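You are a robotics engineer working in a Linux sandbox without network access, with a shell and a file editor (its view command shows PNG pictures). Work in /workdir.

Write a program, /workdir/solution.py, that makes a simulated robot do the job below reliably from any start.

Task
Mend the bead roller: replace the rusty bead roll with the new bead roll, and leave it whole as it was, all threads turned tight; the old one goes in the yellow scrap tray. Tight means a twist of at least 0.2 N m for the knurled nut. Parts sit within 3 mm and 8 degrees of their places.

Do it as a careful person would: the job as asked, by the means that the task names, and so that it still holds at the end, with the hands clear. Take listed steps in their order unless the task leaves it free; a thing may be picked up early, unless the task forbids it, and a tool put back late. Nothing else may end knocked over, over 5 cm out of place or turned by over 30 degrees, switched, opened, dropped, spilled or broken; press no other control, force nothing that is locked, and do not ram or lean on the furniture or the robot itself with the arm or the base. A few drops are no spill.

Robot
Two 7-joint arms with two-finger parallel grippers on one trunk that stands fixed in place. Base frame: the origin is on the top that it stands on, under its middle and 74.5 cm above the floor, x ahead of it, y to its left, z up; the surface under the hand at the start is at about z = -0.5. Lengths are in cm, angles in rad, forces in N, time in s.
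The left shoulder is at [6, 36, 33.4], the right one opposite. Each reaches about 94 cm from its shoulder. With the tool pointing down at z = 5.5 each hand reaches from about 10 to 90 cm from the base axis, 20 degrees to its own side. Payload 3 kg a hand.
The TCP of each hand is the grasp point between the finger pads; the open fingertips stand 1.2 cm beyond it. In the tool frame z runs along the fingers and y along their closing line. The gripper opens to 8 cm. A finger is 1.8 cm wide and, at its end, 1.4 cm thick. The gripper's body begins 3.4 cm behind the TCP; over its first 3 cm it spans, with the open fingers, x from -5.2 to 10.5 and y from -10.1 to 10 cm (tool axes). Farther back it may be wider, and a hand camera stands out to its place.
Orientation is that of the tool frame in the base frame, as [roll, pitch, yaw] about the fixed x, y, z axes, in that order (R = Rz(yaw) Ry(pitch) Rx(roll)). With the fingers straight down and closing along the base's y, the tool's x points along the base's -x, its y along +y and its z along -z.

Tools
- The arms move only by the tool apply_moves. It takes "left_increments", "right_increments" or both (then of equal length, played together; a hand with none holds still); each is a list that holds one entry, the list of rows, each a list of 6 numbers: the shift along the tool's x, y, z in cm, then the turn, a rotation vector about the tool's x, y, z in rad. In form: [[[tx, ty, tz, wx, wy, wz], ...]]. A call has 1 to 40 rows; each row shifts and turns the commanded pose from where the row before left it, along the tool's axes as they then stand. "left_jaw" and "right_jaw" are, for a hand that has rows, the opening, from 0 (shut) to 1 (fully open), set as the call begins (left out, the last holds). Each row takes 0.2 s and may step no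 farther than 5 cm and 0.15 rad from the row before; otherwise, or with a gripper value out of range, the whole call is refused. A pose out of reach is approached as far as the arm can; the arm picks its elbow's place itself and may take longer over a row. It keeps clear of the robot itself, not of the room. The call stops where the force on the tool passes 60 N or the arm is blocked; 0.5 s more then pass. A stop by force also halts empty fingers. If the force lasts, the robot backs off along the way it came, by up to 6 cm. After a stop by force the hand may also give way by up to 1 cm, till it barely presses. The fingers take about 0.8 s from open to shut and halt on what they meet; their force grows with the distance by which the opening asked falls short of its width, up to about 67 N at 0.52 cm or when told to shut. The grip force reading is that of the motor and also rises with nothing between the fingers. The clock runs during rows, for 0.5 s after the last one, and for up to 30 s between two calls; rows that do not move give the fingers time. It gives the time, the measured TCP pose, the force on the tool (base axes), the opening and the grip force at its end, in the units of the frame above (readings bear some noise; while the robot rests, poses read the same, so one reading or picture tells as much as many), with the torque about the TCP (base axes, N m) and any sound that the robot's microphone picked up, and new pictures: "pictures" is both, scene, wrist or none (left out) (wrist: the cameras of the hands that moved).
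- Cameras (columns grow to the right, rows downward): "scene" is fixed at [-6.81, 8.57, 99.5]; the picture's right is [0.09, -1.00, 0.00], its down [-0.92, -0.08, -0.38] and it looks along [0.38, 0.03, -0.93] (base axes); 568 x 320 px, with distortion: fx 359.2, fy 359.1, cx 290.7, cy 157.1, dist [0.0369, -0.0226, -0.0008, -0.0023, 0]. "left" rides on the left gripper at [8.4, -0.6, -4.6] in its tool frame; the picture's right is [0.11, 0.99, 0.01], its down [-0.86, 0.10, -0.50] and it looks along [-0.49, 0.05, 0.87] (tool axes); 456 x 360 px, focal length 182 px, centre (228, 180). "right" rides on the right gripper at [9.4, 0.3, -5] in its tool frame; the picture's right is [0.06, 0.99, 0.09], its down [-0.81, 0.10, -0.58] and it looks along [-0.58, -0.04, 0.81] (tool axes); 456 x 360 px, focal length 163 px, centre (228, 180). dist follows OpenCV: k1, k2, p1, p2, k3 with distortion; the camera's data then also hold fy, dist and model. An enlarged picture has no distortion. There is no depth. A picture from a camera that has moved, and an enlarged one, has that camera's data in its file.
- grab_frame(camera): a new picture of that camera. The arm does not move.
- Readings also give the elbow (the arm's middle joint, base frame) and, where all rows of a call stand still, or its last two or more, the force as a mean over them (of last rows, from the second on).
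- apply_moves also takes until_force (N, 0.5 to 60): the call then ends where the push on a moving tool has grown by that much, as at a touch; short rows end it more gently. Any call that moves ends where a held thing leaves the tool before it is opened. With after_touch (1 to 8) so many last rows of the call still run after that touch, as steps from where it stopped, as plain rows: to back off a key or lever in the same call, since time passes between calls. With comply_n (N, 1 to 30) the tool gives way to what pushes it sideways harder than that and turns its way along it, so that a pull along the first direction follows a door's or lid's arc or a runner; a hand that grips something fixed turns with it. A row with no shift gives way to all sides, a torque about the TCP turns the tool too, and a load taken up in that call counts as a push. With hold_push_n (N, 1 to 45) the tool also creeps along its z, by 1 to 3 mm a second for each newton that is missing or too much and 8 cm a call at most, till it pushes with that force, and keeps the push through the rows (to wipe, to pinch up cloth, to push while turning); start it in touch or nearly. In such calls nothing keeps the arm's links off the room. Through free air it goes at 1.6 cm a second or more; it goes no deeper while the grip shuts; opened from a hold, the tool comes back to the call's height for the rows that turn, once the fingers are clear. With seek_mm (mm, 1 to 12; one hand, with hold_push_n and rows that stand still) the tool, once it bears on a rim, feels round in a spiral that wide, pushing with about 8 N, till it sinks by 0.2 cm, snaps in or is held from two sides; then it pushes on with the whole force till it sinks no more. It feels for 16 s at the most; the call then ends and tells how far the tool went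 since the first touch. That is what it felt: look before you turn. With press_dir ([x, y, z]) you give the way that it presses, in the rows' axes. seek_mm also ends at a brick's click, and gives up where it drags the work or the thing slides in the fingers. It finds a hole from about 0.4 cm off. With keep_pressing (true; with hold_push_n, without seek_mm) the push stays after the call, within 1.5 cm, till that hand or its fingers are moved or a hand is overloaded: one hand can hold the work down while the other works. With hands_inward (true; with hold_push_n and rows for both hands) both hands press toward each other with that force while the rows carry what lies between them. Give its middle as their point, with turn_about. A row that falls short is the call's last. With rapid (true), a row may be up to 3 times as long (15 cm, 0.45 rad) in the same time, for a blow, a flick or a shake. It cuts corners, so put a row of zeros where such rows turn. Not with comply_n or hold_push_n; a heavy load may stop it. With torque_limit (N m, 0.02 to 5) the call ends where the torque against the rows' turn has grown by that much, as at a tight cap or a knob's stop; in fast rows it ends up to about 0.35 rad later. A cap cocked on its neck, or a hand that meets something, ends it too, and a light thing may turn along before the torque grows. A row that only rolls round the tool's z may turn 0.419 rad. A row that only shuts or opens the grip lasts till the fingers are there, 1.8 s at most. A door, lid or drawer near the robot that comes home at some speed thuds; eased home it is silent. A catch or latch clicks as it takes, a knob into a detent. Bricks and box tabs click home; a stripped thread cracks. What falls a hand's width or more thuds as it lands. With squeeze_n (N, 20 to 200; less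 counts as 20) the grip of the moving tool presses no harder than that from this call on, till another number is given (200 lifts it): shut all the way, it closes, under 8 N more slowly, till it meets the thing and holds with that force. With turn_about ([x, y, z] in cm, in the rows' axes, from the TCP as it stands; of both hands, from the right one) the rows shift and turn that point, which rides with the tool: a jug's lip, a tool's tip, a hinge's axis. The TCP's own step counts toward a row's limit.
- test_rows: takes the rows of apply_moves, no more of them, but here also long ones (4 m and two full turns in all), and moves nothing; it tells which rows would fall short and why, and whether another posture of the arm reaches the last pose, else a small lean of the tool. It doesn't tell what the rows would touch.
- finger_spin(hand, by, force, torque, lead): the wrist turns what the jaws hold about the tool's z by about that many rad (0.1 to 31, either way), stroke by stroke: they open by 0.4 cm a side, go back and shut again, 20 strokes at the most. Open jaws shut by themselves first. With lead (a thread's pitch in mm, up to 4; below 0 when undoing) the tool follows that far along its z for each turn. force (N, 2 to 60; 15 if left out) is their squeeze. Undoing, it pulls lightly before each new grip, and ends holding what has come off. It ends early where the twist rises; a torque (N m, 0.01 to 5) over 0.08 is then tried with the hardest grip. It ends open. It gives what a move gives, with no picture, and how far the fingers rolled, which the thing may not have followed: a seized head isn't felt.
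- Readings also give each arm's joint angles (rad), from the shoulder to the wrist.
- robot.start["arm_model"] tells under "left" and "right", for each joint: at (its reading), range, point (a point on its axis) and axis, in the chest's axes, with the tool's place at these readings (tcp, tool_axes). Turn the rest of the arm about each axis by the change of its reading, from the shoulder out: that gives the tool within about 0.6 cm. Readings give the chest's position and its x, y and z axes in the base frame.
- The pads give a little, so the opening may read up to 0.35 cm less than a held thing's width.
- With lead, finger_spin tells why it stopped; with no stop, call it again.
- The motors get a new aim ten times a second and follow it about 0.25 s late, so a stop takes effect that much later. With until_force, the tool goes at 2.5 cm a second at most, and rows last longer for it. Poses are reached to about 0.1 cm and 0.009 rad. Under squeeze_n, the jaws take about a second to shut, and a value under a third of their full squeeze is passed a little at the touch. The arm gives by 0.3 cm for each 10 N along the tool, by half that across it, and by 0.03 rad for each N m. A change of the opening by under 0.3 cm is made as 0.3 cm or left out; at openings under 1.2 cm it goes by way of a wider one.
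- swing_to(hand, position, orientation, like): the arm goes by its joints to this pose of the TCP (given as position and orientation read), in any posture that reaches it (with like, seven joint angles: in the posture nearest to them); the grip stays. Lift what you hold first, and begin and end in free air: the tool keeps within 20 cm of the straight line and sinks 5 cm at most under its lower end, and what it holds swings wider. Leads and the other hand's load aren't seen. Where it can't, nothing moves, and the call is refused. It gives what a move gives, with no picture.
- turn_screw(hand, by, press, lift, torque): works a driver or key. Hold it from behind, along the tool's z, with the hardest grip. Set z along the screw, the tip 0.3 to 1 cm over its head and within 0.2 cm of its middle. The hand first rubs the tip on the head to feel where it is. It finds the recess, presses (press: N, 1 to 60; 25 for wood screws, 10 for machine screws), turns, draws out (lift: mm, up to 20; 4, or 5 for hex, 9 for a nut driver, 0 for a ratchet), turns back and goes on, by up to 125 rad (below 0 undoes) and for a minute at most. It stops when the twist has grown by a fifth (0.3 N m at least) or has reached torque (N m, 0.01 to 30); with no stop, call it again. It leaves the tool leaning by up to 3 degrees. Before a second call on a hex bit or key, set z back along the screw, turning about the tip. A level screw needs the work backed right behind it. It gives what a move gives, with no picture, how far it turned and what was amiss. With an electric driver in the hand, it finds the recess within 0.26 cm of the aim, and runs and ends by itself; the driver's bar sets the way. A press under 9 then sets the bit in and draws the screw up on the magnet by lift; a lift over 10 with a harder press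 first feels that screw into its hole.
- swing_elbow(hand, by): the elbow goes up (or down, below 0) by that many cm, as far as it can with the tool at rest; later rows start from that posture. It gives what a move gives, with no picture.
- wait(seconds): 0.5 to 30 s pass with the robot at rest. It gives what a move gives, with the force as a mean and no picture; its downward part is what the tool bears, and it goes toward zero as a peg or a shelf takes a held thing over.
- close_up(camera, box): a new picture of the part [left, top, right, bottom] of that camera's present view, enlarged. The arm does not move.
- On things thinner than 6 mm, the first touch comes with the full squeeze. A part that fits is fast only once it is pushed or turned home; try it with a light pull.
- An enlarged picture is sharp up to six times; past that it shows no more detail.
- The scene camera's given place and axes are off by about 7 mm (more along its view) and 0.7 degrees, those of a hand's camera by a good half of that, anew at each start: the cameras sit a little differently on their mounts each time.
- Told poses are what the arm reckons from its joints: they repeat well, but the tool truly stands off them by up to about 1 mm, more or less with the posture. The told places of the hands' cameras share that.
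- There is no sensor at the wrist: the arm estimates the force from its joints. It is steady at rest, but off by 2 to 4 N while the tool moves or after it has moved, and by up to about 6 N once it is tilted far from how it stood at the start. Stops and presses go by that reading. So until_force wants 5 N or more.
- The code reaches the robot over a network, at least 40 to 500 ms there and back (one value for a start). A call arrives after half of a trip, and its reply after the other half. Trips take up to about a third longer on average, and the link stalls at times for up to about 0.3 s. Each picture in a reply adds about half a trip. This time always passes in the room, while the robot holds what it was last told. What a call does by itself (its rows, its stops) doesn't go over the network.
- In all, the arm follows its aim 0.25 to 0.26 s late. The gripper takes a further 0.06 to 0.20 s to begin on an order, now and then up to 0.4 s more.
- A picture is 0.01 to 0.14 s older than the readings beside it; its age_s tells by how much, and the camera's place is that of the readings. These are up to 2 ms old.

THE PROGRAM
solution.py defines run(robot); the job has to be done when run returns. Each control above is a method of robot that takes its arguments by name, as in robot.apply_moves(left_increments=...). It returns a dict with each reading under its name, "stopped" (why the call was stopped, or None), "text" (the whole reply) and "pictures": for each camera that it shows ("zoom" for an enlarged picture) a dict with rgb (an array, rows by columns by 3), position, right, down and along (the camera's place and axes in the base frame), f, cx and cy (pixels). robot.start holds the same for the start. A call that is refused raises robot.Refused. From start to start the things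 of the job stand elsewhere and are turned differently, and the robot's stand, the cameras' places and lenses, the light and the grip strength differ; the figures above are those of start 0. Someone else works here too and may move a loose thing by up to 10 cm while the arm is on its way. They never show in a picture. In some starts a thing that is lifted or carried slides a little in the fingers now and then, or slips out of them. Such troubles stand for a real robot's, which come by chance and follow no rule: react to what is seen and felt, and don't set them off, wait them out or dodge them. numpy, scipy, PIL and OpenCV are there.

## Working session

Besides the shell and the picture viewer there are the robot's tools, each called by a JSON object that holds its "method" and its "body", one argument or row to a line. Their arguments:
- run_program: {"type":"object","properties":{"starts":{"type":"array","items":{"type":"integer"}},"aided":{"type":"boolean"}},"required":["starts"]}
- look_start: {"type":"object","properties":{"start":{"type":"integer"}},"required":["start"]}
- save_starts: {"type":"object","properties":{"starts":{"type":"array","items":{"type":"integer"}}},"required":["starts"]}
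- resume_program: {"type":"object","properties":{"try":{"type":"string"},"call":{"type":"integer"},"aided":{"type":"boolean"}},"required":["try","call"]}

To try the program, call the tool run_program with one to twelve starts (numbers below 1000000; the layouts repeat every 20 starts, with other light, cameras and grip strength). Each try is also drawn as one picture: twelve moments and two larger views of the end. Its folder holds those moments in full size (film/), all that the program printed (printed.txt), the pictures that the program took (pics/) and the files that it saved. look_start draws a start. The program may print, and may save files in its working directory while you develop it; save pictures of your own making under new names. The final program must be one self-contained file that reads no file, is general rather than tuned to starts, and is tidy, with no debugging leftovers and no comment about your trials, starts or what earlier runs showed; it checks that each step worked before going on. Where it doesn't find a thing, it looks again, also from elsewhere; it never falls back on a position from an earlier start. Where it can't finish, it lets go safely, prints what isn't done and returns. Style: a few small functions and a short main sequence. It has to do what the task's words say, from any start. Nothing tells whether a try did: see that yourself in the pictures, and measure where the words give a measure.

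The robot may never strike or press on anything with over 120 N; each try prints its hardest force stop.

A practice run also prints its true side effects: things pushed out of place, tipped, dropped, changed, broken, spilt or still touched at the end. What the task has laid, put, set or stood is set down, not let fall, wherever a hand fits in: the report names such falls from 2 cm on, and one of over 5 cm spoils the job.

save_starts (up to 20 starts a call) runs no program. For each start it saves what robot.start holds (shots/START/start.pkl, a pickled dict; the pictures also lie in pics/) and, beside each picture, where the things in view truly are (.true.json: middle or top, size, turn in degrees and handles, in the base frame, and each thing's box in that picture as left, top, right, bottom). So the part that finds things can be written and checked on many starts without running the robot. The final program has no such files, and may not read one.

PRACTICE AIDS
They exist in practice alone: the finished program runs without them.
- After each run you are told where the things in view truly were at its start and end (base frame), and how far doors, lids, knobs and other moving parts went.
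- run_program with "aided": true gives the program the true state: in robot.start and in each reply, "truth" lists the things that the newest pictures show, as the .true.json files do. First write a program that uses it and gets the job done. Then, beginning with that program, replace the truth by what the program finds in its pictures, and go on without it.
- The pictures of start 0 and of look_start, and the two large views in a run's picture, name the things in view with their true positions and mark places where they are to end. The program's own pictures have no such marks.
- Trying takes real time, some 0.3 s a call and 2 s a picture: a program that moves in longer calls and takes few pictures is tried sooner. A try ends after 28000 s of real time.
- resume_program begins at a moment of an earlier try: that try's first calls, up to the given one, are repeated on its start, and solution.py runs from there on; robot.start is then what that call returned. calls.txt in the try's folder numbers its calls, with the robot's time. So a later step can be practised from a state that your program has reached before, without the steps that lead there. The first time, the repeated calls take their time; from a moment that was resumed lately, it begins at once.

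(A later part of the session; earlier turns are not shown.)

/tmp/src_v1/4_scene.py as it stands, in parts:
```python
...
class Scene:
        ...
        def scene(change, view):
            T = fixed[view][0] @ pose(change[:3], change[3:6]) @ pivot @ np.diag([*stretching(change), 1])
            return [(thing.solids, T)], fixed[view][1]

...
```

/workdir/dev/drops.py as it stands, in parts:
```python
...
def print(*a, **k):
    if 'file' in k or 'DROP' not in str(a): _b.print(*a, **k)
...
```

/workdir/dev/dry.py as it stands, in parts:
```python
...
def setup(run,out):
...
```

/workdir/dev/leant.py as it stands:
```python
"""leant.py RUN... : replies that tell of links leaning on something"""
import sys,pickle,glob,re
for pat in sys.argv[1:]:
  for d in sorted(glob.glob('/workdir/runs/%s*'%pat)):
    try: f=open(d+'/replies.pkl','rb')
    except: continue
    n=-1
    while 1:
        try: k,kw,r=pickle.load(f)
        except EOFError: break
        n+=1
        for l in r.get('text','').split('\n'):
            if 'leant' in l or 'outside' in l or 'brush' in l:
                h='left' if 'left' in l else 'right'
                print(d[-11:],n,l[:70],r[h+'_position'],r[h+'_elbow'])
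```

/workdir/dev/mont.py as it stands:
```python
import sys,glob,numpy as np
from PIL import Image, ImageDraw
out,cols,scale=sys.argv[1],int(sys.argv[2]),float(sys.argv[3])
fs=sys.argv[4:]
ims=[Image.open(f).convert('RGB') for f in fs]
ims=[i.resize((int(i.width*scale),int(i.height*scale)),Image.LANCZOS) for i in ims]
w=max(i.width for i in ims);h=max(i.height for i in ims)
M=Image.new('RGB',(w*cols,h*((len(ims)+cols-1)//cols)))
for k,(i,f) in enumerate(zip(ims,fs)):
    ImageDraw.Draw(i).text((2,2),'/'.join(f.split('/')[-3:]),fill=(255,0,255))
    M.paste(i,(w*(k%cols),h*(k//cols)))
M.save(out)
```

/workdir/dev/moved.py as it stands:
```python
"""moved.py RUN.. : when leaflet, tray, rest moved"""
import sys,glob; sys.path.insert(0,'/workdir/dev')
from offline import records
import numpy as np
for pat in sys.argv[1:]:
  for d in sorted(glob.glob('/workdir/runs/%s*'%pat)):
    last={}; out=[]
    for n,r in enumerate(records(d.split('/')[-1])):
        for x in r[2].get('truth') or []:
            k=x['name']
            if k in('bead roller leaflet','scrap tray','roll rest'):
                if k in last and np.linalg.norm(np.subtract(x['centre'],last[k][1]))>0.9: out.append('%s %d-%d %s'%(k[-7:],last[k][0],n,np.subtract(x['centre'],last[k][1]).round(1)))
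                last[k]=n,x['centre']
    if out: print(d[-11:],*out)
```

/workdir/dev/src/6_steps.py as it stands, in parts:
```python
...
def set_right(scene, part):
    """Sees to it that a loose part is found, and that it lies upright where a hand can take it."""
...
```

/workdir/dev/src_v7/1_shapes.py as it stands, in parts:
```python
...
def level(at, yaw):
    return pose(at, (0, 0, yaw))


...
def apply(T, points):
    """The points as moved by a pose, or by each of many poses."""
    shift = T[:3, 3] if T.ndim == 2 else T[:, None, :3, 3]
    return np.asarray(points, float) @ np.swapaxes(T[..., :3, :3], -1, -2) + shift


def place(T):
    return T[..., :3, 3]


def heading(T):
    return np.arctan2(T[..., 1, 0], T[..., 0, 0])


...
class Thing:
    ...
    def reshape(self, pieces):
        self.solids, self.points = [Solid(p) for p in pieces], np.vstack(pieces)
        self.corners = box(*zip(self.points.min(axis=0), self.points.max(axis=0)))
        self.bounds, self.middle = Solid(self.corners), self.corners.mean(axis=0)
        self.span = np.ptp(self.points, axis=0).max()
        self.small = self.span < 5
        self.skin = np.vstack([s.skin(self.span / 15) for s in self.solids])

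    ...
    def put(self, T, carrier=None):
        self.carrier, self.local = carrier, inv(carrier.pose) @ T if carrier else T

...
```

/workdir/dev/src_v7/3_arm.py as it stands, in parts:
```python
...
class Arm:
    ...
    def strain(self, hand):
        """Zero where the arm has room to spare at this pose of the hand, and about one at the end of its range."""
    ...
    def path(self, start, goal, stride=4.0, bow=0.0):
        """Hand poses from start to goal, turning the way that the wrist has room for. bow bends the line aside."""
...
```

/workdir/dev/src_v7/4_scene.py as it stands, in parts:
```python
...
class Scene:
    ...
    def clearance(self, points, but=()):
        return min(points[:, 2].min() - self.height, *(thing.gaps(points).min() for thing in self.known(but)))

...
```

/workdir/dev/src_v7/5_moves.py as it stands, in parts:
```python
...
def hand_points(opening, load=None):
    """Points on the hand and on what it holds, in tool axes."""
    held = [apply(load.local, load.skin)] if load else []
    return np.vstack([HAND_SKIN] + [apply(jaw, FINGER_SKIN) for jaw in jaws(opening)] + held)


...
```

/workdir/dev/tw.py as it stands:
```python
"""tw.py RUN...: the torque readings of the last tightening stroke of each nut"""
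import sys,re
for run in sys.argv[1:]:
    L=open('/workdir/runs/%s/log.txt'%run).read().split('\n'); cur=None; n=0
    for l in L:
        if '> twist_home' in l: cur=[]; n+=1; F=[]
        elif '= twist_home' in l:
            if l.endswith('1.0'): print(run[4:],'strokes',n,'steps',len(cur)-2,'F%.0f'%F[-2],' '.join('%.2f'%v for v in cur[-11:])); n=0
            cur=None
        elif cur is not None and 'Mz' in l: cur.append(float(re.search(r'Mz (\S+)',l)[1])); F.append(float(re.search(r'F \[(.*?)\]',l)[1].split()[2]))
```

{"method": "run_program", "body": {
  "starts": [104,106,107,108,109,110,111,112,113,114,115,116],
  "aided": true
}}

```text
start 104: the program ran to its end; ended at 1173 s after 685 calls; force stops 0; side effects: none; picture: runs/039_start104/film.png
truly, at the start (base frame, cm): bead roller frame middle [27.5, 10.3, 5.3], turned -90.0 degrees; new bead roll middle [28.1, 37.6, 2.9], turned -138.0 degrees; bridge bar middle [27.5, 10.3, 9.5], turned -90.0 degrees; knurled nut middle [27.5, 18.1, 10.8], turned -39.0 degrees; knurled nut middle [27.6, 2.6, 10.7], turned 41.0 degrees; rusty bead roll middle [27.5, 10.3, 6.1], turned -90.0 degrees; yellow scrap tray top [27.6, -16.2, 0.3], turned -70.0 degrees; bead roller leaflet middle [52.9, 17.2, 13.2], turned -91.0 degrees; scrap tray middle [27.6, -16.2, 1.4], turned -70.0 degrees; roll rest middle [30.5, 38.2, 1.7], turned -109.0 degrees
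truly, at the end (base frame, cm): bead roller frame middle [27.7, 10.5, 5.3], turned -91.0 degrees; new bead roll middle [27.7, 10.4, 6.1], turned -91.0 degrees; bridge bar middle [27.7, 10.5, 9.5], turned -91.0 degrees; bearing keeper middle [27.9, 15.3, 7.9], turned -92.0 degrees; bearing keeper middle [27.6, 5.7, 7.9], turned -91.0 degrees; knurled nut middle [27.9, 18.2, 10.6], turned 32.0 degrees; knurled nut middle [27.5, 2.7, 10.6], turned -135.0 degrees; rusty bead roll middle [27.9, -15.3, 2.1], turned -77.0 degrees; yellow scrap tray top [27.6, -16.1, 0.3], turned -70.0 degrees; roll rest middle [30.5, 38.2, 1.7], turned -109.0 degrees; shop rag middle [51.0, 91.4, 17.0], its own corners [[46.0, 98.0, 16.2], [53.0, 99.2, 16.3], [63.2, 90.1, 18.8], [47.0, 79.3, 16.4]], 53% lying open
Trying again: the knurled nut slipped out of the fingers.
The bead roller is mended.
clock 1173 calls 685 pics 294 real 1801 cpu 189

start 106: the program ran to its end; ended at 802 s after 489 calls; force stops 0; side effects: none; picture: runs/039_start106/film.png
truly, at the start (base frame, cm): bead roller frame middle [35.9, 1.4, 4.8], turned -97.0 degrees; new bead roll middle [35.0, 27.9, 2.4], turned 17.0 degrees; bridge bar middle [35.9, 1.4, 9.0], turned -97.0 degrees; bearing keeper middle [36.5, 6.2, 7.4], turned -97.0 degrees; bearing keeper middle [35.3, -3.3, 7.4], turned -97.0 degrees; knurled nut middle [36.9, 9.1, 10.0], turned -97.0 degrees; knurled nut middle [34.9, -6.2, 10.0], turned -97.0 degrees; rusty bead roll middle [35.9, 1.4, 5.6], turned -97.0 degrees; bead roller leaflet middle [57.6, 1.4, 12.7], turned -95.0 degrees; roll rest middle [35.5, 26.8, 1.2], turned -118.0 degrees; scrap tray middle [32.1, -24.5, 1.0], turned -106.0 degrees
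truly, at the end (base frame, cm): bead roller frame middle [35.9, 1.3, 4.8], turned -98.0 degrees; new bead roll middle [35.9, 1.4, 5.5], turned 83.0 degrees; bridge bar middle [35.9, 1.4, 9.0], turned -97.0 degrees; bearing keeper middle [36.5, 6.1, 7.4], turned -97.0 degrees; bearing keeper middle [35.3, -3.4, 7.4], turned -98.0 degrees; knurled nut middle [36.9, 9.0, 10.0], turned 119.0 degrees; knurled nut middle [34.9, -6.3, 10.0], turned 128.0 degrees; rusty bead roll middle [33.4, -22.3, 1.7], turned -104.0 degrees; yellow scrap tray top [32.1, -24.5, -0.1], turned -106.0 degrees; orange t-shirt middle [29.2, 71.3, 3.6], its own corners (two of the hem, then the upper outer ends) [[18.3, 72.4, 0.2], [31.1, 72.3, -0.4], [18.6, 61.9, 0.6], [22.2, 78.8, -0.4]], the middle of its top edge [40.8, 68.1, 0.0], 13% lying open; shop rag middle [64.3, 76.6, 16.6], its own corners [[60.1, 83.7, 15.7], [67.1, 84.1, 15.8], [76.3, 73.9, 18.3], [59.0, 65.0, 15.9]], 53% lying open
Trying again: the keeper was not where it had been.
The bead roller is mended.
clock 802 calls 489 pics 204 real 1331 cpu 110

start 107: the program ran to its end; ended at 910 s after 580 calls; force stops 0; side effects: none; picture: runs/039_start107/film.png
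truly, at the start (base frame, cm): bead roller frame middle [26.4, 15.1, 5.2], turned -75.0 degrees; new bead roll middle [25.9, 40.6, 2.8], turned -161.0 degrees; bridge bar middle [26.4, 15.1, 9.3], turned -75.0 degrees; knurled nut middle [24.4, 22.4, 10.4], turned 170.0 degrees; knurled nut middle [28.3, 7.8, 10.5], turned 177.0 degrees; rusty bead roll middle [26.4, 15.1, 5.9], turned -75.0 degrees; yellow scrap tray top [22.4, -16.0, 0.3], turned -74.0 degrees; bead roller leaflet middle [49.1, 11.8, 13.2], turned -96.0 degrees; roll rest middle [25.3, 42.3, 1.6], turned -89.0 degrees
truly, at the end (base frame, cm): bead roller frame middle [26.4, 15.0, 5.2], turned -75.0 degrees; new bead roll middle [26.4, 15.0, 5.9], turned 105.0 degrees; bridge bar middle [26.4, 15.0, 9.3], turned -75.0 degrees; bearing keeper middle [25.2, 19.5, 7.7], turned -75.0 degrees; bearing keeper middle [27.6, 10.4, 7.7], turned -74.0 degrees; knurled nut middle [24.4, 22.3, 10.3], turned 107.0 degrees; knurled nut middle [28.4, 7.7, 10.3], turned 58.0 degrees; rusty bead roll middle [22.4, -15.8, 2.0], turned -105.0 degrees; yellow scrap tray top [22.4, -16.0, 0.3], turned -74.0 degrees; roll rest middle [25.3, 42.3, 1.6], turned -89.0 degrees
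Trying again: the keeper has not gone home.
Trying again: the bridge bar has not gone home.
The bead roller is mended.
clock 910 calls 580 pics 234 real 1556 cpu 124

start 108: the program ran to its end; ended at 948 s after 484 calls; force stops 0; side effects: none; picture: runs/039_start108/film.png
truly, at the start (base frame, cm): bead roller frame middle [23.2, 11.6, 5.0], turned -159.0 degrees; new bead roll middle [25.7, 43.4, 2.6], turned -156.0 degrees; bridge bar middle [23.2, 11.6, 9.2], turned -159.0 degrees; knurled nut middle [30.4, 14.4, 10.5], turned -30.0 degrees; knurled nut middle [15.9, 8.8, 10.5], turned 3.0 degrees; rusty bead roll middle [23.2, 11.6, 5.8], turned -159.0 degrees; yellow scrap tray top [31.7, -12.9, 0.1], turned -89.0 degrees; bead roller leaflet middle [52.9, 8.8, 13.0], turned -85.0 degrees; roll rest middle [22.9, 44.3, 1.4], turned -84.0 degrees; scrap tray middle [31.7, -12.9, 1.1], turned -89.0 degrees
truly, at the end (base frame, cm): bead roller frame middle [23.3, 11.6, 5.0], turned -158.0 degrees; new bead roll middle [23.3, 11.5, 5.8], turned 22.0 degrees; bridge bar middle [23.3, 11.6, 9.2], turned -158.0 degrees; bearing keeper middle [18.8, 9.8, 7.6], turned -158.0 degrees; knurled nut middle [30.5, 14.4, 10.3], turned 119.0 degrees; knurled nut middle [16.1, 8.7, 10.3], turned 84.0 degrees; rusty bead roll middle [31.9, -12.9, 1.8], turned 150.0 degrees; yellow scrap tray top [31.7, -12.9, 0.1], turned -89.0 degrees; roll rest middle [22.9, 44.3, 1.4], turned -84.0 degrees; shop rag middle [42.7, 93.1, 16.8], its own corners [[37.1, 99.2, 15.9], [43.9, 101.0, 16.0], [55.0, 93.0, 18.6], [39.9, 80.7, 16.1]], 53% lying open
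The bead roller is mended.
clock 948 calls 484 pics 196 real 1512 cpu 128

start 109: the program ran to its end; ended at 917 s after 559 calls; force stops 0; side effects: none; picture: runs/039_start109/film.png
truly, at the start (base frame, cm): bead roller frame middle [37.5, 18.6, 5.2], turned -76.0 degrees; new bead roll middle [32.0, 41.4, 2.7], turned 21.0 degrees; bridge bar middle [37.5, 18.6, 9.5], turned -76.0 degrees; bearing keeper middle [36.3, 23.4, 7.8], turned -76.0 degrees; bearing keeper middle [38.8, 13.8, 7.8], turned -76.0 degrees; knurled nut middle [35.6, 26.3, 10.6], turned -76.0 degrees; knurled nut middle [39.5, 10.9, 10.6], turned 177.0 degrees; rusty bead roll middle [37.5, 18.6, 5.9], turned -76.0 degrees; yellow scrap tray top [29.2, -20.1, 0.1], turned -90.0 degrees; bead roller leaflet middle [59.2, 10.1, 13.0], turned -91.0 degrees; roll rest middle [32.0, 41.4, 1.5], turned -123.0 degrees
truly, at the end (base frame, cm): bead roller frame middle [37.5, 18.6, 5.2], turned -76.0 degrees; new bead roll middle [37.5, 18.6, 5.9], turned 104.0 degrees; bridge bar middle [37.5, 18.7, 9.5], turned -76.0 degrees; bearing keeper middle [36.3, 23.4, 7.8], turned -76.0 degrees; bearing keeper middle [38.7, 13.8, 7.8], turned -75.0 degrees; knurled nut middle [35.6, 26.3, 10.6], turned 51.0 degrees; knurled nut middle [39.5, 10.9, 10.6], turned 64.0 degrees; rusty bead roll middle [31.2, -17.9, 1.9], turned -103.0 degrees; yellow scrap tray top [29.2, -20.1, 0.1], turned -90.0 degrees; roll rest middle [32.0, 41.4, 1.5], turned -123.0 degrees; shop rag middle [56.0, 89.7, 16.8], its own corners [[51.0, 96.3, 15.9], [58.0, 97.4, 16.0], [68.1, 88.2, 18.6], [51.9, 77.6, 16.1]], 53% lying open; orange t-shirt middle [21.6, 80.8, 3.8], its own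 corners (two of the hem, then the upper outer ends) [[10.6, 80.8, 0.4], [23.3, 82.0, -0.2], [12.0, 70.4, 0.8], [13.8, 87.5, -0.2]], the middle of its top edge [33.5, 78.8, 0.2], 13% lying open
Trying again: the new roll was not where it had been.
Trying again: the new roll was not where it had been.
Trying again: the new roll was not where it had been.
Trying again: the bridge bar has not gone home.
The bead roller is mended.
clock 917 calls 559 pics 227 real 1564 cpu 143

start 110: the program ran to its end; ended at 779 s after 483 calls; force stops 0; side effects: none; picture: runs/039_start110/film.png
truly, at the start (base frame, cm): bead roller frame middle [33.5, 10.3, 5.0], turned -133.0 degrees; new bead roll middle [39.7, 44.8, 2.7], turned 154.0 degrees; bridge bar middle [33.5, 10.3, 9.0], turned -133.0 degrees; bearing keeper middle [36.7, 13.6, 7.5], turned -133.0 degrees; bearing keeper middle [30.3, 6.9, 7.5], turned -133.0 degrees; knurled nut middle [38.6, 15.6, 10.1], turned -133.0 degrees; knurled nut middle [28.4, 4.9, 10.1], turned -133.0 degrees; rusty bead roll middle [33.5, 10.3, 5.8], turned -133.0 degrees; yellow scrap tray top [24.6, -18.5, 0.3], turned -99.0 degrees; bead roller leaflet middle [58.8, 16.8, 13.2], turned -90.0 degrees; roll rest middle [38.0, 46.1, 1.6], turned -76.0 degrees
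truly, at the end (base frame, cm): bead roller frame middle [33.4, 10.2, 5.0], turned -134.0 degrees; new bead roll middle [33.4, 10.1, 5.8], turned 46.0 degrees; bridge bar middle [33.5, 10.3, 9.0], turned -134.0 degrees; bearing keeper middle [36.6, 13.5, 7.5], turned -134.0 degrees; bearing keeper middle [30.2, 6.9, 7.5], turned -134.0 degrees; knurled nut middle [38.6, 15.5, 10.1], turned -59.0 degrees; knurled nut middle [28.3, 4.9, 10.1], turned -65.0 degrees; rusty bead roll middle [25.2, -16.6, 2.0], turned -165.0 degrees; yellow scrap tray top [24.6, -18.5, 0.3], turned -99.0 degrees; roll rest middle [38.0, 46.1, 1.6], turned -76.0 degrees
The bead roller is mended.
clock 779 calls 483 pics 197 real 1266 cpu 69

start 111: the program ran to its end; ended at 877 s after 550 calls; force stops 0; side effects: none; picture: runs/039_start111/film.png
truly, at the start (base frame, cm): bead roller frame middle [19.0, 18.1, 4.9], turned -96.0 degrees; new bead roll middle [27.3, 42.0, 2.5], turned -164.0 degrees; bridge bar middle [19.0, 18.1, 9.0], turned -96.0 degrees; knurled nut middle [19.8, 25.7, 10.0], turned -96.0 degrees; knurled nut middle [18.2, 10.5, 10.2], turned -82.0 degrees; rusty bead roll middle [19.0, 18.1, 5.6], turned -96.0 degrees; yellow scrap tray top [27.2, -17.2, 0.0], turned -97.0 degrees; bead roller leaflet middle [58.0, 9.8, 12.9], turned -93.0 degrees; roll rest middle [29.0, 41.6, 1.3], turned -129.0 degrees; shop rag middle [56.0, 89.0, 16.7], its own corners [[51.1, 95.7, 15.8], [58.1, 96.7, 15.9], [68.1, 87.4, 18.5], [51.7, 76.9, 16.1]], 53% lying open
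truly, at the end (base frame, cm): bead roller frame middle [19.3, 17.6, 4.9], turned -96.0 degrees; new bead roll middle [19.3, 17.6, 5.6], turned 84.0 degrees; bridge bar middle [19.3, 17.6, 9.0], turned -96.0 degrees; bearing keeper middle [19.8, 22.3, 7.4], turned -96.0 degrees; knurled nut middle [20.1, 25.2, 10.0], turned 18.0 degrees; knurled nut middle [18.5, 10.0, 10.0], turned 174.0 degrees; rusty bead roll middle [28.5, -15.3, 1.8], turned -104.0 degrees; yellow scrap tray top [27.2, -17.2, 0.0], turned -97.0 degrees; roll rest middle [29.0, 41.6, 1.3], turned -129.0 degrees
Trying again: the bridge bar has not gone home.
The bead roller is mended.
clock 877 calls 550 pics 224 real 1574 cpu 108

start 112: the program ran to its end; ended at 800 s after 591 calls; force stops 0; side effects: none; picture: runs/039_start112/film.png
truly, at the start (base frame, cm): bead roller frame middle [35.7, -2.0, 5.1], turned -86.0 degrees; new bead roll middle [35.4, 38.4, 2.8], turned -59.0 degrees; bridge bar middle [35.7, -2.0, 9.1], turned -86.0 degrees; knurled nut middle [35.2, 5.4, 10.1], turned -86.0 degrees; knurled nut middle [36.2, -9.4, 10.3], turned -56.0 degrees; rusty bead roll middle [35.7, -2.0, 5.8], turned -86.0 degrees; yellow scrap tray top [33.2, -23.9, 0.4], turned -84.0 degrees; bead roller leaflet middle [61.6, -0.9, 13.2], turned -94.0 degrees; scrap tray middle [33.2, -23.9, 1.5], turned -84.0 degrees
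truly, at the end (base frame, cm): bead roller frame middle [35.6, -2.1, 5.1], turned -86.0 degrees; new bead roll middle [35.6, -2.1, 5.8], turned -86.0 degrees; bridge bar middle [35.7, -2.1, 9.1], turned -86.0 degrees; bearing keeper middle [35.3, 2.5, 7.6], turned -86.0 degrees; bearing keeper middle [35.9, -6.7, 7.6], turned -86.0 degrees; knurled nut middle [35.2, 5.3, 10.1], turned 31.0 degrees; knurled nut middle [36.1, -9.6, 10.1], turned 62.0 degrees; rusty bead roll middle [33.4, -23.8, 2.1], turned -58.0 degrees; yellow scrap tray top [33.2, -23.9, 0.4], turned -84.0 degrees; roll rest middle [37.2, 37.5, 1.6], turned -95.0 degrees
Trying again: the knurled nut was not where it had been.
The bead roller is mended.
clock 800 calls 591 pics 254 real 1488 cpu 102

start 113: the program ran to its end; ended at 1337 s after 519 calls; force stops 0; side effects: none; picture: runs/039_start113/film.png
truly, at the start (base frame, cm): bead roller frame middle [34.1, 8.2, 4.5], turned -111.0 degrees; new bead roll middle [36.6, 43.3, 2.1], turned 34.0 degrees; bridge bar middle [34.1, 8.2, 8.6], turned -111.0 degrees; bearing keeper middle [35.8, 12.7, 7.0], turned -111.0 degrees; knurled nut middle [36.8, 15.3, 9.8], turned 151.0 degrees; knurled nut middle [31.5, 1.1, 9.7], turned -117.0 degrees; rusty bead roll middle [34.1, 8.2, 5.2], turned -111.0 degrees; yellow scrap tray top [32.2, -17.9, -0.4], turned -115.0 degrees; bead roller leaflet middle [58.4, 20.9, 12.5], turned -92.0 degrees; roll rest middle [37.6, 43.3, 0.9], turned -94.0 degrees
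truly, at the end (base frame, cm): bead roller frame middle [34.0, 8.1, 4.5], turned -110.0 degrees; new bead roll middle [34.1, 8.1, 5.2], turned 70.0 degrees; bridge bar middle [54.1, -20.9, -0.4], turned -150.0 degrees; bearing keeper middle [8.8, -1.3, 0.4], turned -140.0 degrees; bearing keeper middle [32.3, 3.7, 7.0], turned -110.0 degrees; knurled nut middle [33.1, 27.1, -0.1], turned 60.0 degrees; knurled nut middle [18.0, 6.1, -0.1], turned -135.0 degrees; rusty bead roll middle [32.4, -18.1, 1.4], turned -136.0 degrees; yellow scrap tray top [32.2, -17.9, -0.4], turned -115.0 degrees; roll rest middle [37.6, 43.3, 0.9], turned -94.0 degrees
Trying again: the keeper was not where it had been.
Trying again: no hand can get at the keeper.
Trying again: no hand can get at the keeper.
Trying again: no hand can get at the keeper.
Trying again: no hand can get at the keeper.
Trying again: no hand can get at the keeper.
Trying again: no hand can get at the keeper.
Giving up: no hand can get at the keeper. Not done: fit (keeper), fit (bridge bar), screw on (knurled nut), screw on (knurled nut), put back (bridge bar).
clock 1337 calls 519 pics 269 real 2129 cpu 721

start 114: the program ran to its end; ended at 790 s after 470 calls; force stops 0; side effects: none; picture: runs/039_start114/film.png
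truly, at the start (base frame, cm): bead roller frame middle [28.2, 11.6, 5.3], turned -105.0 degrees; new bead roll middle [27.6, 40.8, 2.9], turned -38.0 degrees; bridge bar middle [28.2, 11.6, 9.6], turned -105.0 degrees; knurled nut middle [30.2, 19.2, 10.8], turned -60.0 degrees; knurled nut middle [26.1, 4.1, 10.6], turned -105.0 degrees; rusty bead roll middle [28.2, 11.6, 6.1], turned -105.0 degrees; yellow scrap tray top [35.9, -14.0, 0.3], turned -54.0 degrees; bead roller leaflet middle [56.5, 14.6, 13.2], turned -90.0 degrees; roll rest middle [26.3, 42.8, 1.7], turned -92.0 degrees; scrap tray middle [35.9, -14.0, 1.5], turned -54.0 degrees
truly, at the end (base frame, cm): bead roller frame middle [28.0, 11.7, 5.3], turned -106.0 degrees; new bead roll middle [28.0, 11.7, 6.1], turned -106.0 degrees; bridge bar middle [28.0, 11.7, 9.6], turned -106.0 degrees; bearing keeper middle [29.4, 16.4, 7.9], turned -106.0 degrees; bearing keeper middle [26.6, 7.1, 7.9], turned -106.0 degrees; knurled nut middle [30.2, 19.2, 10.6], turned 123.0 degrees; knurled nut middle [25.8, 4.2, 10.6], turned 58.0 degrees; rusty bead roll middle [36.0, -14.0, 2.1], turned -105.0 degrees; yellow scrap tray top [35.9, -14.0, 0.3], turned -54.0 degrees; roll rest middle [26.3, 42.8, 1.7], turned -92.0 degrees; shop rag middle [49.7, 88.3, 17.0], its own corners [[44.3, 94.6, 16.2], [51.2, 96.2, 16.2], [61.9, 87.8, 18.8], [46.5, 76.0, 16.4]], 53% lying open; orange t-shirt middle [16.1, 77.0, 4.0], its own corners (two of the hem, then the upper outer ends) [[5.1, 76.1, 0.7], [17.7, 78.3, 0.1], [7.2, 65.9, 1.0], [7.8, 83.1, 0.0]], the middle of its top edge [28.0, 75.8, 0.5], 13% lying open
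The bead roller is mended.
clock 790 calls 470 pics 180 real 1380 cpu 91

start 115: the program ran to its end; ended at 799 s after 505 calls; force stops 0; side effects: none; picture: runs/039_start115/film.png
truly, at the start (base frame, cm): bead roller frame middle [38.8, 10.3, 4.9], turned -108.0 degrees; new bead roll middle [31.8, 37.9, 2.4], turned 140.0 degrees; bridge bar middle [38.8, 10.3, 9.2], turned -108.0 degrees; bearing keeper middle [40.3, 15.1, 7.5], turned -108.0 degrees; bearing keeper middle [37.3, 5.6, 7.5], turned -108.0 degrees; knurled nut middle [41.2, 17.9, 10.4], turned -74.0 degrees; knurled nut middle [36.4, 2.7, 10.3], turned -108.0 degrees; rusty bead roll middle [38.8, 10.3, 5.7], turned -108.0 degrees; bead roller leaflet middle [59.7, 2.8, 12.6], turned -90.0 degrees; scrap tray middle [36.8, -21.9, 0.9], turned -122.0 degrees; roll rest middle [33.2, 37.1, 1.2], turned -90.0 degrees
truly, at the end (base frame, cm): bead roller frame middle [38.8, 10.3, 4.9], turned -108.0 degrees; new bead roll middle [38.8, 10.2, 5.6], turned 72.0 degrees; bridge bar middle [38.8, 10.3, 9.2], turned -108.0 degrees; bearing keeper middle [40.3, 15.0, 7.5], turned -108.0 degrees; bearing keeper middle [37.3, 5.5, 7.5], turned -108.0 degrees; knurled nut middle [41.3, 17.9, 10.3], turned -91.0 degrees; knurled nut middle [36.4, 2.7, 10.3], turned 4.0 degrees; rusty bead roll middle [35.8, -21.4, 1.6], turned -118.0 degrees; yellow scrap tray top [36.8, -21.9, -0.2], turned -122.0 degrees; shop rag middle [53.6, 84.4, 16.4], its own corners [[48.2, 90.7, 15.6], [55.2, 92.2, 15.7], [65.8, 83.7, 18.2], [50.2, 72.1, 15.8]], 53% lying open; roll rest middle [33.2, 37.1, 1.2], turned -90.0 degrees; orange t-shirt middle [19.8, 73.4, 3.5], its own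 corners (two of the hem, then the upper outer ends) [[8.9, 72.8, 0.1], [21.5, 74.8, -0.5], [10.8, 62.5, 0.4], [11.6, 79.7, -0.5]], the middle of its top edge [31.8, 72.2, -0.1], 13% lying open
The bead roller is mended.
clock 798 calls 505 pics 203 real 1339 cpu 92

start 116: the program ran to its end; ended at 1006 s after 522 calls; force stops 0; side effects: none; picture: runs/039_start116/film.png
truly, at the start (base frame, cm): bead roller frame middle [21.6, 15.5, 4.5], turned -5.0 degrees; new bead roll middle [25.3, 33.3, 2.1], turned -179.0 degrees; bridge bar middle [21.6, 15.5, 8.6], turned -5.0 degrees; bearing keeper middle [16.8, 15.8, 7.0], turned -5.0 degrees; bearing keeper middle [26.3, 15.1, 7.0], turned -5.0 degrees; knurled nut middle [14.0, 16.1, 9.9], turned 72.0 degrees; knurled nut middle [29.1, 14.8, 9.8], turned -145.0 degrees; rusty bead roll middle [21.6, 15.5, 5.2], turned -5.0 degrees; bead roller leaflet middle [50.7, 3.1, 12.5], turned -98.0 degrees; roll rest middle [26.1, 35.3, 1.0], turned -90.0 degrees
truly, at the end (base frame, cm): bead roller frame middle [21.9, 15.0, 4.5], turned -5.0 degrees; new bead roll middle [21.9, 15.0, 5.2], turned -5.0 degrees; bridge bar middle [21.8, 15.0, 8.6], turned -5.0 degrees; bearing keeper middle [17.2, 15.4, 7.0], turned -5.0 degrees; bearing keeper middle [26.7, 14.6, 7.0], turned -5.0 degrees; knurled nut middle [14.4, 15.6, 9.6], turned 154.0 degrees; knurled nut middle [29.5, 14.3, 9.7], turned -57.0 degrees; rusty bead roll middle [23.0, -15.1, 1.4], turned -22.0 degrees; yellow scrap tray top [23.0, -18.1, -0.4], turned -82.0 degrees; shop rag middle [54.8, 85.1, 16.3], its own corners [[50.4, 92.1, 15.5], [57.4, 92.6, 15.6], [66.9, 82.8, 18.1], [49.8, 73.4, 15.7]], 53% lying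 open; roll rest middle [26.1, 35.3, 1.0], turned -90.0 degrees; orange t-shirt middle [19.9, 78.8, 3.4], its own corners (two of the hem, then the upper outer ends) [[9.0, 79.6, 0.0], [21.7, 79.9, -0.6], [9.5, 69.1, 0.3], [12.6, 86.1, -0.6]], the middle of its top edge [31.6, 75.9, -0.2], 13% lying open
The bead roller is mended.
clock 1005 calls 522 pics 206 real 1702 cpu 136
```

```bash
cd /workdir; python3 dev/moved.py 039; python3 dev/leant.py 039; python3 dev/tw.py $(ls runs | grep ^039) | cut -c1-220; grep -n "TROUBLE" runs/039_start113/log.txt | head -3
```

```text
start104 strokes 2 steps 17 F21 -0.03 0.37 0.18 0.01 -0.07 -0.05 0.17 0.09 0.09 0.54 0.05
start104 strokes 2 steps 17 F37 -0.01 0.16 0.19 0.09 0.21 0.10 0.05 0.01 0.19 0.62 -0.23
start106 strokes 2 steps 6 F30 0.05 -0.05 -0.01 0.18 0.24 0.16 0.69 0.47
start106 strokes 1 steps 14 F24 -0.10 -0.06 -0.20 -0.08 -0.10 0.09 0.16 0.22 0.26 0.75 0.18
start107 strokes 1 steps 11 F38 -0.08 -0.05 -0.02 -0.04 0.07 -0.11 0.00 -0.02 0.23 0.53 0.08
start107 strokes 3 steps 7 F28 0.04 0.23 0.16 0.19 0.14 0.37 0.41 0.68 0.36
start108 strokes 2 steps 5 F32 0.18 -0.09 -0.12 0.02 0.15 0.57 0.05
start108 strokes 2 steps 9 F31 -0.11 0.00 0.17 -0.07 0.13 -0.02 0.09 0.00 0.23 0.43 0.31
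start109 strokes 2 steps 11 F25 0.15 -0.06 0.07 0.11 0.08 0.05 -0.04 0.01 0.38 0.57 0.67
start109 strokes 2 steps 10 F31 0.03 0.19 0.02 0.11 0.04 0.08 0.02 0.07 0.02 0.78 0.76
start110 strokes 2 steps 3 F31 0.10 0.20 0.48 0.51 0.50
start110 strokes 2 steps 17 F24 0.16 0.11 -0.03 0.21 0.02 0.01 0.29 0.21 0.24 0.52 0.36
start111 strokes 2 steps 13 F28 0.16 0.29 0.25 0.09 0.17 0.15 0.11 0.43 0.26 0.56 0.54
start111 strokes 2 steps 15 F24 0.16 0.27 0.25 0.27 0.21 0.20 0.21 0.31 0.51 0.68 0.35
start112 strokes 3 steps 5 F25 -0.15 -0.22 -0.14 -0.07 0.08 0.31 0.13
start112 strokes 3 steps 13 F18 -0.06 -0.04 -0.07 -0.09 -0.04 -0.22 -0.03 0.06 0.32 0.29 0.03
start114 strokes 1 steps 15 F17 0.08 -0.11 0.04 -0.07 -0.04 -0.21 -0.08 0.02 0.23 0.38 0.28
start114 strokes 2 steps 2 F18 0.00 0.15 0.42 -0.33
start115 strokes 1 steps 17 F22 -0.38 -0.28 -0.14 -0.18 -0.35 -0.22 -0.10 -0.01 0.00 0.47 0.14
start115 strokes 2 steps 11 F28 -0.22 -0.20 -0.25 -0.25 -0.25 -0.06 -0.27 -0.11 0.02 0.27 0.22
start116 strokes 2 steps 3 F25 0.10 0.13 0.24 0.55 0.16
start116 strokes 2 steps 15 F17 0.28 0.17 0.18 0.16 0.23 0.13 0.09 0.28 0.58 0.45 0.10
302: 470.1 257    !! TROUBLE the keeper was not where it had been
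306: 470.1 257    !! TROUBLE no hand can get at the keeper
332: 580.0 292    !! TROUBLE no hand can get at the keeper
```

View /workdir/runs/039_start113/film.png

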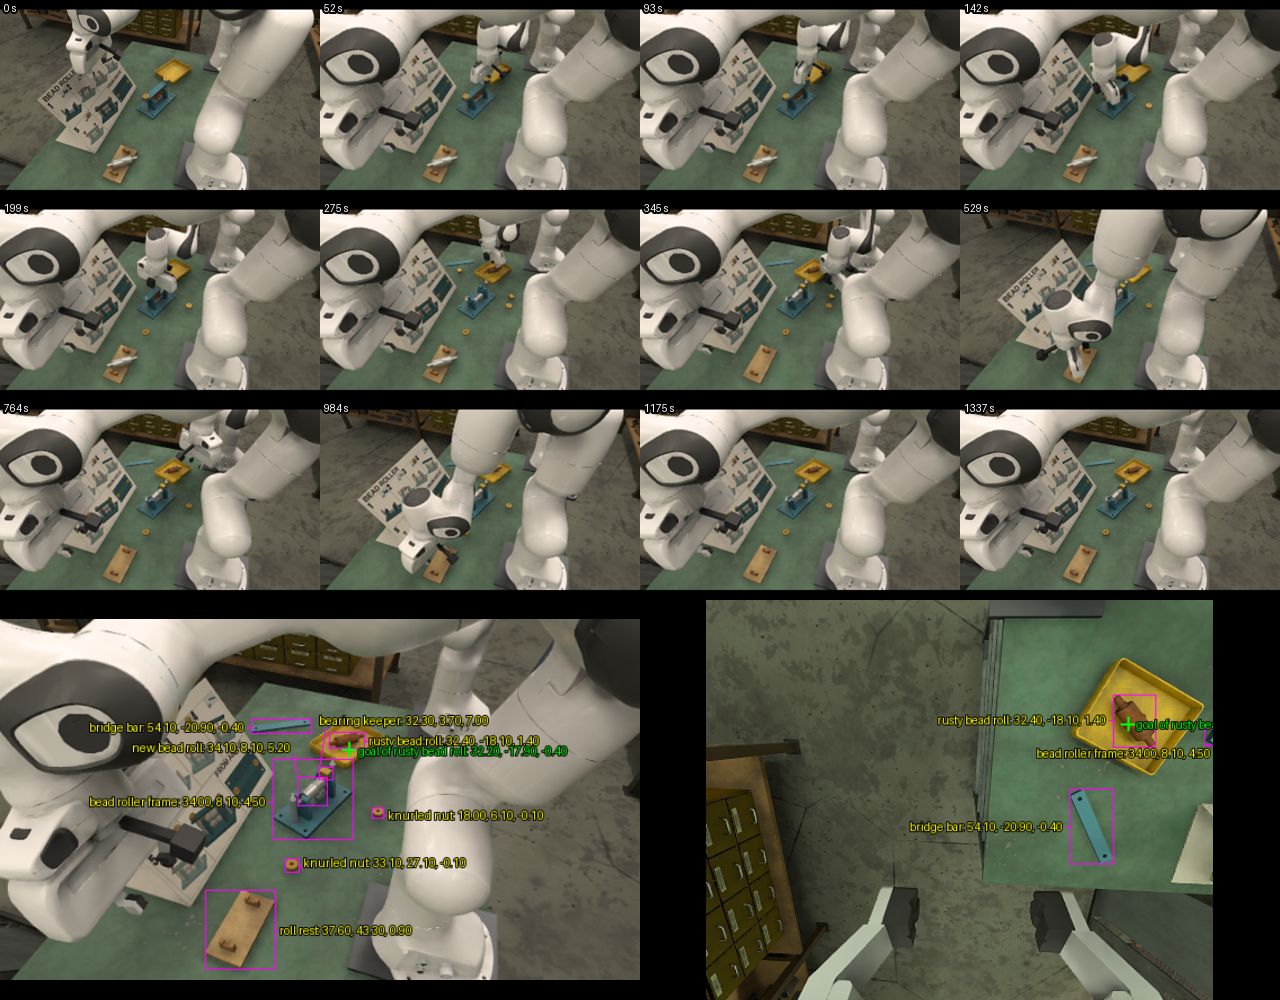

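```bash
cd /workdir && sed -n 270,335p runs/039_start113/log.txt | cut -c1-200 | grep -v "^.\{11\} *\. " ; ls runs/039_start113/pics | sed -n 108,128p | tr '\n' ' '
```

```text
 344.7 207    m072 keeper OK - sc [0.99 0.99] d [-0.02  0.03 -0.05] [-0.0, -0.003, 0.002] ERR [ 0.01  0.   -0.21] yaw -1 tilt 0/1 #0 0.1s
 347.1 210    m073 keeper NO - sc [0.   0.04] d [0. 0. 0.] [0.0, 0.0, 0.0] ERR [ 9.21  1.4  -0.21] yaw 4 tilt 0/1 #0 0.2s
 347.1 210    > find keeper
 362.8 219     > inspect keeper
 382.4 232      R074 keeper NO 1 90 lost 27.1s [0.46 0.05] [0.43 0.06] [0.44 0.04]
 382.4 232      = inspect 0.0
 382.4 232     > inspect keeper
 425.2 244      R075 keeper NO 1 90 lost 22.8s [0.5  0.11] [0.43 0.12] [0.42 0.11]
 425.2 244      = inspect 0.0
 425.2 244     > inspect keeper
 470.1 257      R076 keeper OK 1 90 ERR [-0.03 -0.08 -0.05] yaw -0 tilt 0/1 21.8s [0.87 0.99] [0.86 0.99] [0.86 0.99]
 470.1 257      = inspect 1.0
 470.1 257    !! TROUBLE the keeper was not where it had been
 470.1 257  grip 21532.1 right [ 8.79 -1.39  1.71] in part [0.  0.  2.5] lean 0.02 twist 1.57 strain 2.01 clear -3.83 0.1s
 470.1 257  > turn_over keeper
 470.1 257   > drag_out keeper
 470.1 257    !! TROUBLE no hand can get at the keeper
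 470.1 257  > find keeper
 516.4 266   > inspect keeper
 537.0 279    R077 keeper NO 1 90 lost 22.0s [0.51 0.14] [0.49 0.08] [0.46 0.15]
 537.0 279    = inspect 0.0
 537.0 279   > inspect keeper
 580.0 292    R078 keeper OK 1 90 ERR [-0.02 -0.08 -0.03] yaw -0 tilt 0/1 19.8s [0.91 0.99] [0.9  0.99] [0.91 0.98]
 580.0 292    = inspect 1.0
 580.0 292  grip 21690.5 right [ 8.79 -1.39  1.73] in part [0.  0.  2.5] lean 0.01 twist 1.57 strain 2.01 clear -3.85 0.1s
 580.0 292  > turn_over keeper
 580.0 292   > drag_out keeper
 580.0 292    !! TROUBLE no hand can get at the keeper
 580.0 292  > find keeper
158_zoom.png 160_right.json 160_right.png 161_zoom.json 161_zoom.png 165_right.json 165_right.png 166_zoom.json 166_zoom.png 168_right.json 168_right.png 169_zoom.json 169_zoom.png 174_right.json 174_right.png 175_zoom.json 175_zoom.png 177_right.json 177_right.png 179_right.json 179_right.png 
```

```bash
cd /workdir && ls runs/039_start113/pics | grep png | awk -F_ '$1>=209 && $1<=258' | tr '\n' ' '; python3 dev/mont.py /tmp/a.png 3 1 $(ls runs/039_start113/pics/*_right.png | awk -F/ '{n=substr($NF,1,3)+0; if (n>=245 && n<=257 || n==209|| n==213) print}')
```

```text
209_left.png 212_left.png 215_right.png 216_zoom.png 219_right.png 220_zoom.png 224_right.png 225_zoom.png 227_right.png 228_zoom.png 230_right.png 231_zoom.png 233_right.png 236_right.png 237_zoom.png 240_right.png 241_zoom.png 243_right.png 244_zoom.png 247_right.png 249_right.png 251_right.png 253_right.png 257_left.png 258_zoom.png 
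```

View /tmp/a.png

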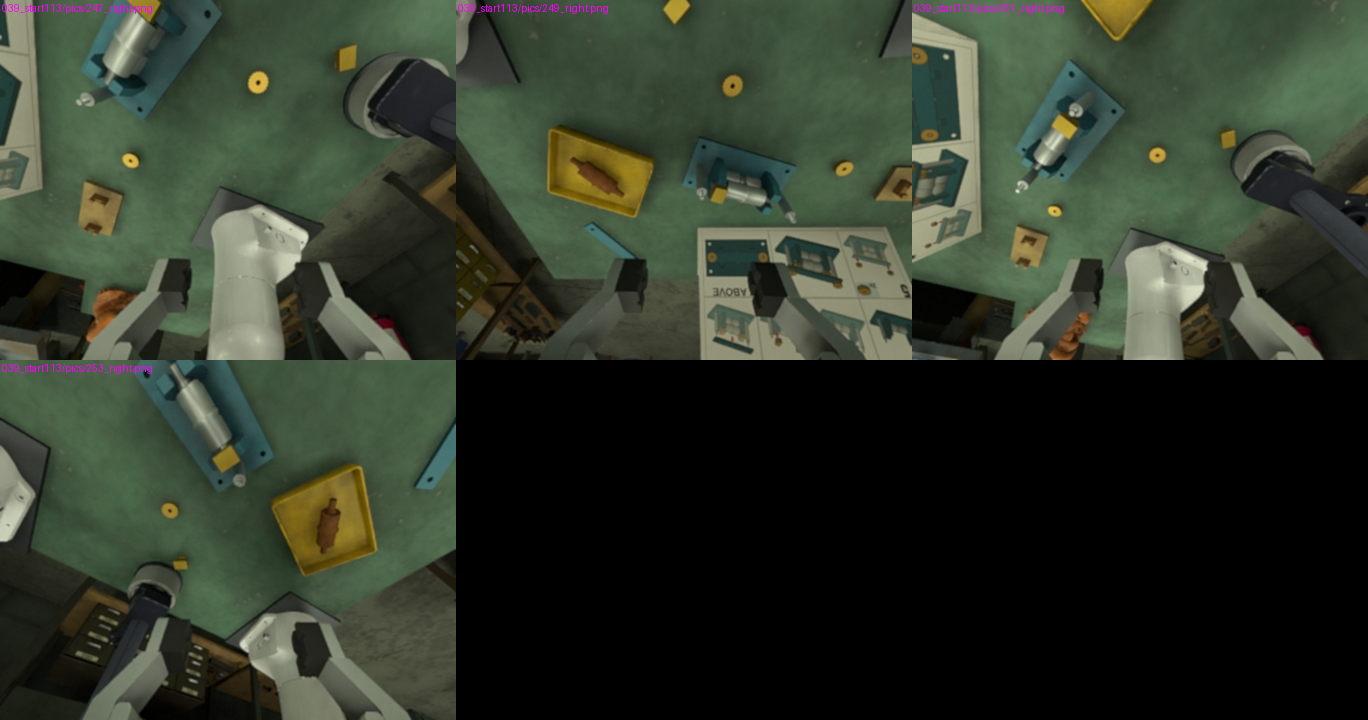

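```bash
cd /workdir && cat dev/state.py dev/cases.py | head -90; cat dev/monte.py
```

```text
"""scene after the survey of a run, with a kinematic robot; helpers to pose parts by hand"""
import sys; sys.path.insert(0,'/workdir/dev')
import dry, numpy as np, time
def start(run,out='off'):
    S,scene,parts,kin=dry.setup(run,out)
    def pick(scene,part,cost,arm,grip):
        h=part.pose@grip; print(' pick %.1f'%cost,arm.name,'pitch %.2f'%np.arcsin(h[2,0]),'yaw %.0f'%np.degrees(S.heading(h)),'clear %.2f'%scene.clearance(S.apply(h,S.hand_points(part.width+S.SLACK)),[part]),'strain %.1f'%arm.strain(h),end='')
        return pick0(scene,part,cost,arm,grip)
    pick0=S.pick_up; S.pick_up=pick
    def go(part,xy,turn,yaw=0,z=None):
        part.put(S.level((*xy,scene.height if z is None else z),yaw)@part.resting(S.pose(turn=turn))); t=time.process_time(); print(part.name,xy,np.round(turn,1),end='')
        try: S.turn_over(scene,part); print(' -> tilt %.0f'%np.degrees(S.tilt(part.pose)),'gap %.2f'%(S.apply(part.pose,part.points)[:,2].min()-scene.height),S.place(part.pose)[:2].round(),'%.0fs'%(time.process_time()-t))
        except S.Trouble as e: print(' ',e)
        part.put(None)
    lower=S.lower.__closure__[0].cell_contents; S.lower=lambda arm,hand,beyond=0: lower(arm,hand,min(0,beyond))
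    return S,scene,parts,go
"""plans the recovery for parts posed where the drop probes left them"""
import sys; sys.path.insert(0,'/workdir/dev')
from state import *
C={'035_start73':[('bar',(40.4,.4),-127,0,(0,0,0)),('new',(40.6,4.5),-111,0,(0,.15,0))],'035_start75':[('bar',(46.9,-4.5),-78,0,(0,0,0)),('new',(48.6,-8),-90,0,(0,.15,0))],'035_start76':[('bar',(30.9,-10.5),-74,0,(0,0,0))],
'035_start78':[('nut',(17.6,2.16),0,0,(0,0,0))],'035_start79':[('nut',(38.2,13),0,1.17,(0,0,0))],'035_start80':[('bar',(38.8,-1.1),-86,0,(0,0,0))],'035_start81':[('bar',(27.6,2.4),-126,0,(0,0,0))],
'034_start63':[('kee',(45.6,8.6),40,0,(2.3,0,0)),('nut',(36,3),0,0,(0,np.pi,0)),('kee',(36,3),60,0,(0,np.pi,0)),('kee',(36,3),200,0,(0,np.pi/2,0)),('kee',(36,3),20,0,(0,np.pi/2,0)),('nut',(45.3,8.6),0,0,(0,np.pi,0))]}
for run in [r for r in C if r[-2:] in sys.argv[1:]]:
    S,scene,(nuts,bar,keepers,old,new),go=start(run)
    S.bring_within_reach(scene,bar)
    for p in nuts: p.put(None)
    ba=S.best_arm
    def b(scene,ways,part,prices,shut=False):
        c,n,arm=ba(scene,ways,part,prices,shut); h=ways[n,0]
        print(' [%s %.0f-%.0f'%('DRAG' if shut else 'grip',c,prices[n]),end='')
        if shut: print(' tip',n//120,arm.name[0],S.place(h).round(1),'yaw %.0f lean %.2f'%(np.degrees(S.heading(h)),np.arcsin(h[2,0])),'shift',S.place(ways[n,-1]-h)[:2].round(1),end='')
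        print(']',end=''); return c,n,arm
    S.best_arm=b
    for k,xy,yaw,z,turn in C[run]:
        part=dict(bar=bar,nut=nuts[0],kee=keepers[0],new=new)[k]; part.lose=lambda: None
        go(part,xy,turn,np.radians(yaw),scene.height+z)
"""monte.py OUT N RUN..: plans the first recovery move for small parts at random places on and round the frame"""
import sys; sys.path.insert(0,'/workdir/dev')
import dry, numpy as np, time
class Done(Exception): pass
for run in sys.argv[3:]:
    S,scene,(nuts,bar,keepers,old,new),kin=dry.setup(run,sys.argv[1]); rng=np.random.default_rng(int(run[-2:]))
    S.bring_within_reach(scene,bar); ba=S.best_arm; log=[]
    def b(scene,ways,part,prices,shut=False):
        c,n,arm=ba(scene,ways,part,prices,shut); log.append('%s%.0f-%.0f s%.1f'%('D' if shut else 'g',c,prices[n],arm.strain(ways[n]).max())); return c,n,arm
    S.best_arm=b
    def stop(*a,**k): raise Done
    S.travel=stop; tally=''
    for i in range(int(sys.argv[2])):
        isnut=i%3==0; part=nuts[0] if isnut else keepers[0]
        for p in (*nuts,bar,keepers[0]): p.put(None)
        if isnut:
            for p in (bar,keepers[0]): p.put(scene.seat(p),scene.frame)
        turns=[(0,0,0),(0,np.pi,0)]+([] if isnut else [(0,np.pi/2,0),(np.pi/2,0,0)])
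        while 1:
            xy=rng.uniform(-1,1,2)*(13,8.5); k=rng.integers(len(turns))
            part.put(S.level(scene.floor(S.apply(scene.frame.pose,[(*xy,0)]))[0],rng.uniform(0,6.28))@part.resting(S.pose(turn=turns[k])))
            if scene.clearance(S.apply(S.raised(part.pose,.1),part.skin),[part])>0.02: break
        log.clear(); t=time.process_time(); at=S.place(part.pose)[:2].round()
        try: S.set_right(scene,part); tally+='.'
        except Done: tally+=log[-1][0]
        except S.Trouble as e: tally+='X'; print('  ',run,i,part.name[:3],'lie',k,xy.round(1),at,log,'%.0fs'%(time.process_time()-t),flush=True)
    print(run,tally,flush=True)
```

```bash
cd /workdir && cat > dev/pole.py <<'E'
import sys; sys.path.insert(0,'/workdir/dev')
import dry, numpy as np, time
class Done(Exception): pass
S,scene,(nuts,bar,keepers,old,new),kin=dry.setup('039_start113','off')
ba=S.best_arm
def b(scene,ways,part,prices,shut=False):
    c,n,arm=ba(scene,ways,part,prices,shut); h=ways[n,0]
    pts=S.apply(ways[n],S.hand_points(0 if shut else part.width+S.SLACK)).reshape(-1,3)
    print(' [%s %.0f-%.0f %s strain %.1f yaw %.0f pitch %.2f clear %.2f n=%d]'%('DRAG' if shut else 'grip',c,prices[n],arm.name,arm.strain(ways[n]).max(),np.degrees(S.heading(h)),np.arcsin(h[2,0]),scene.clearance(pts,[part]),len(ways)),end='')
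    if shut: print(S.place(ways[n,-1]-h)[:2].round(1),end='')
    return c,n,arm
S.best_arm=b
def stop(*a,**k): raise Done
S.travel=stop
for p in (*nuts,bar): p.put(None)
for part,xy,yaw in [(keepers[0],(8.8,-1.3),-140),(keepers[0],(10.5,-1.3),-140),(keepers[0],(12,3),-140),(keepers[0],(14,3),-140),(keepers[0],(14,3),90),(nuts[0],(9,3),0),(nuts[0],(12,3),0),(keepers[0],(12,15),-140),(keepers[0],(18,25),-140),(keepers[0],(22,32),-140),(keepers[0],(12,-18),-140)]:
    part.put(S.level((*xy,scene.height),np.radians(yaw))@part.lies[0]); print(part.name,xy,yaw,end='')
    try: S.set_right(scene,part); print(' fine')
    except Done: print(' planned')
    except S.Trouble as e: print(' X')
    part.put(None)
E
python3 dev/pole.py
```

```text
keeper (8.8, -1.3) -140 [grip 303-13 right strain 1.3 yaw -15 pitch -0.58 clear -0.28 n=728] [DRAG 387-8 right strain 1.3 yaw -15 pitch -0.50 clear -0.35 n=432][ 9.4 -3.4] X
keeper (10.5, -1.3) -140 [grip 18-5 right strain 0.8 yaw -140 pitch 0.92 clear 0.29 n=728] planned
keeper (12, 3) -140 [grip 4-4 right strain 0.3 yaw -140 pitch 0.80 clear 0.79 n=728] planned
keeper (14, 3) -140 fine
keeper (14, 3) 90 [grip 1-1 right strain 0.3 yaw -0 pitch -0.32 clear 0.27 n=702] planned
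knurled nut (9, 3) 0 [grip 210-5 right strain 0.8 yaw -150 pitch 0.92 clear -0.21 n=533] [DRAG 33-8 right strain 1.2 yaw 30 pitch -0.50 clear 0.13 n=432][8.7 5. ] planned
knurled nut (12, 3) 0 [grip 5-2 right strain 0.6 yaw -0 pitch -0.45 clear 0.27 n=533] planned
keeper (12, 15) -140 fine
keeper (18, 25) -140 [grip 7-4 left strain 0.5 yaw 130 pitch 0.80 clear 0.79 n=728] planned
keeper (22, 32) -140 [grip 12-5 left strain 0.8 yaw 135 pitch 0.80 clear 0.79 n=728] planned
keeper (12, -18) -140 [grip 5-4 right strain 0.0 yaw -140 pitch 0.80 clear 0.59 n=728] planned
```

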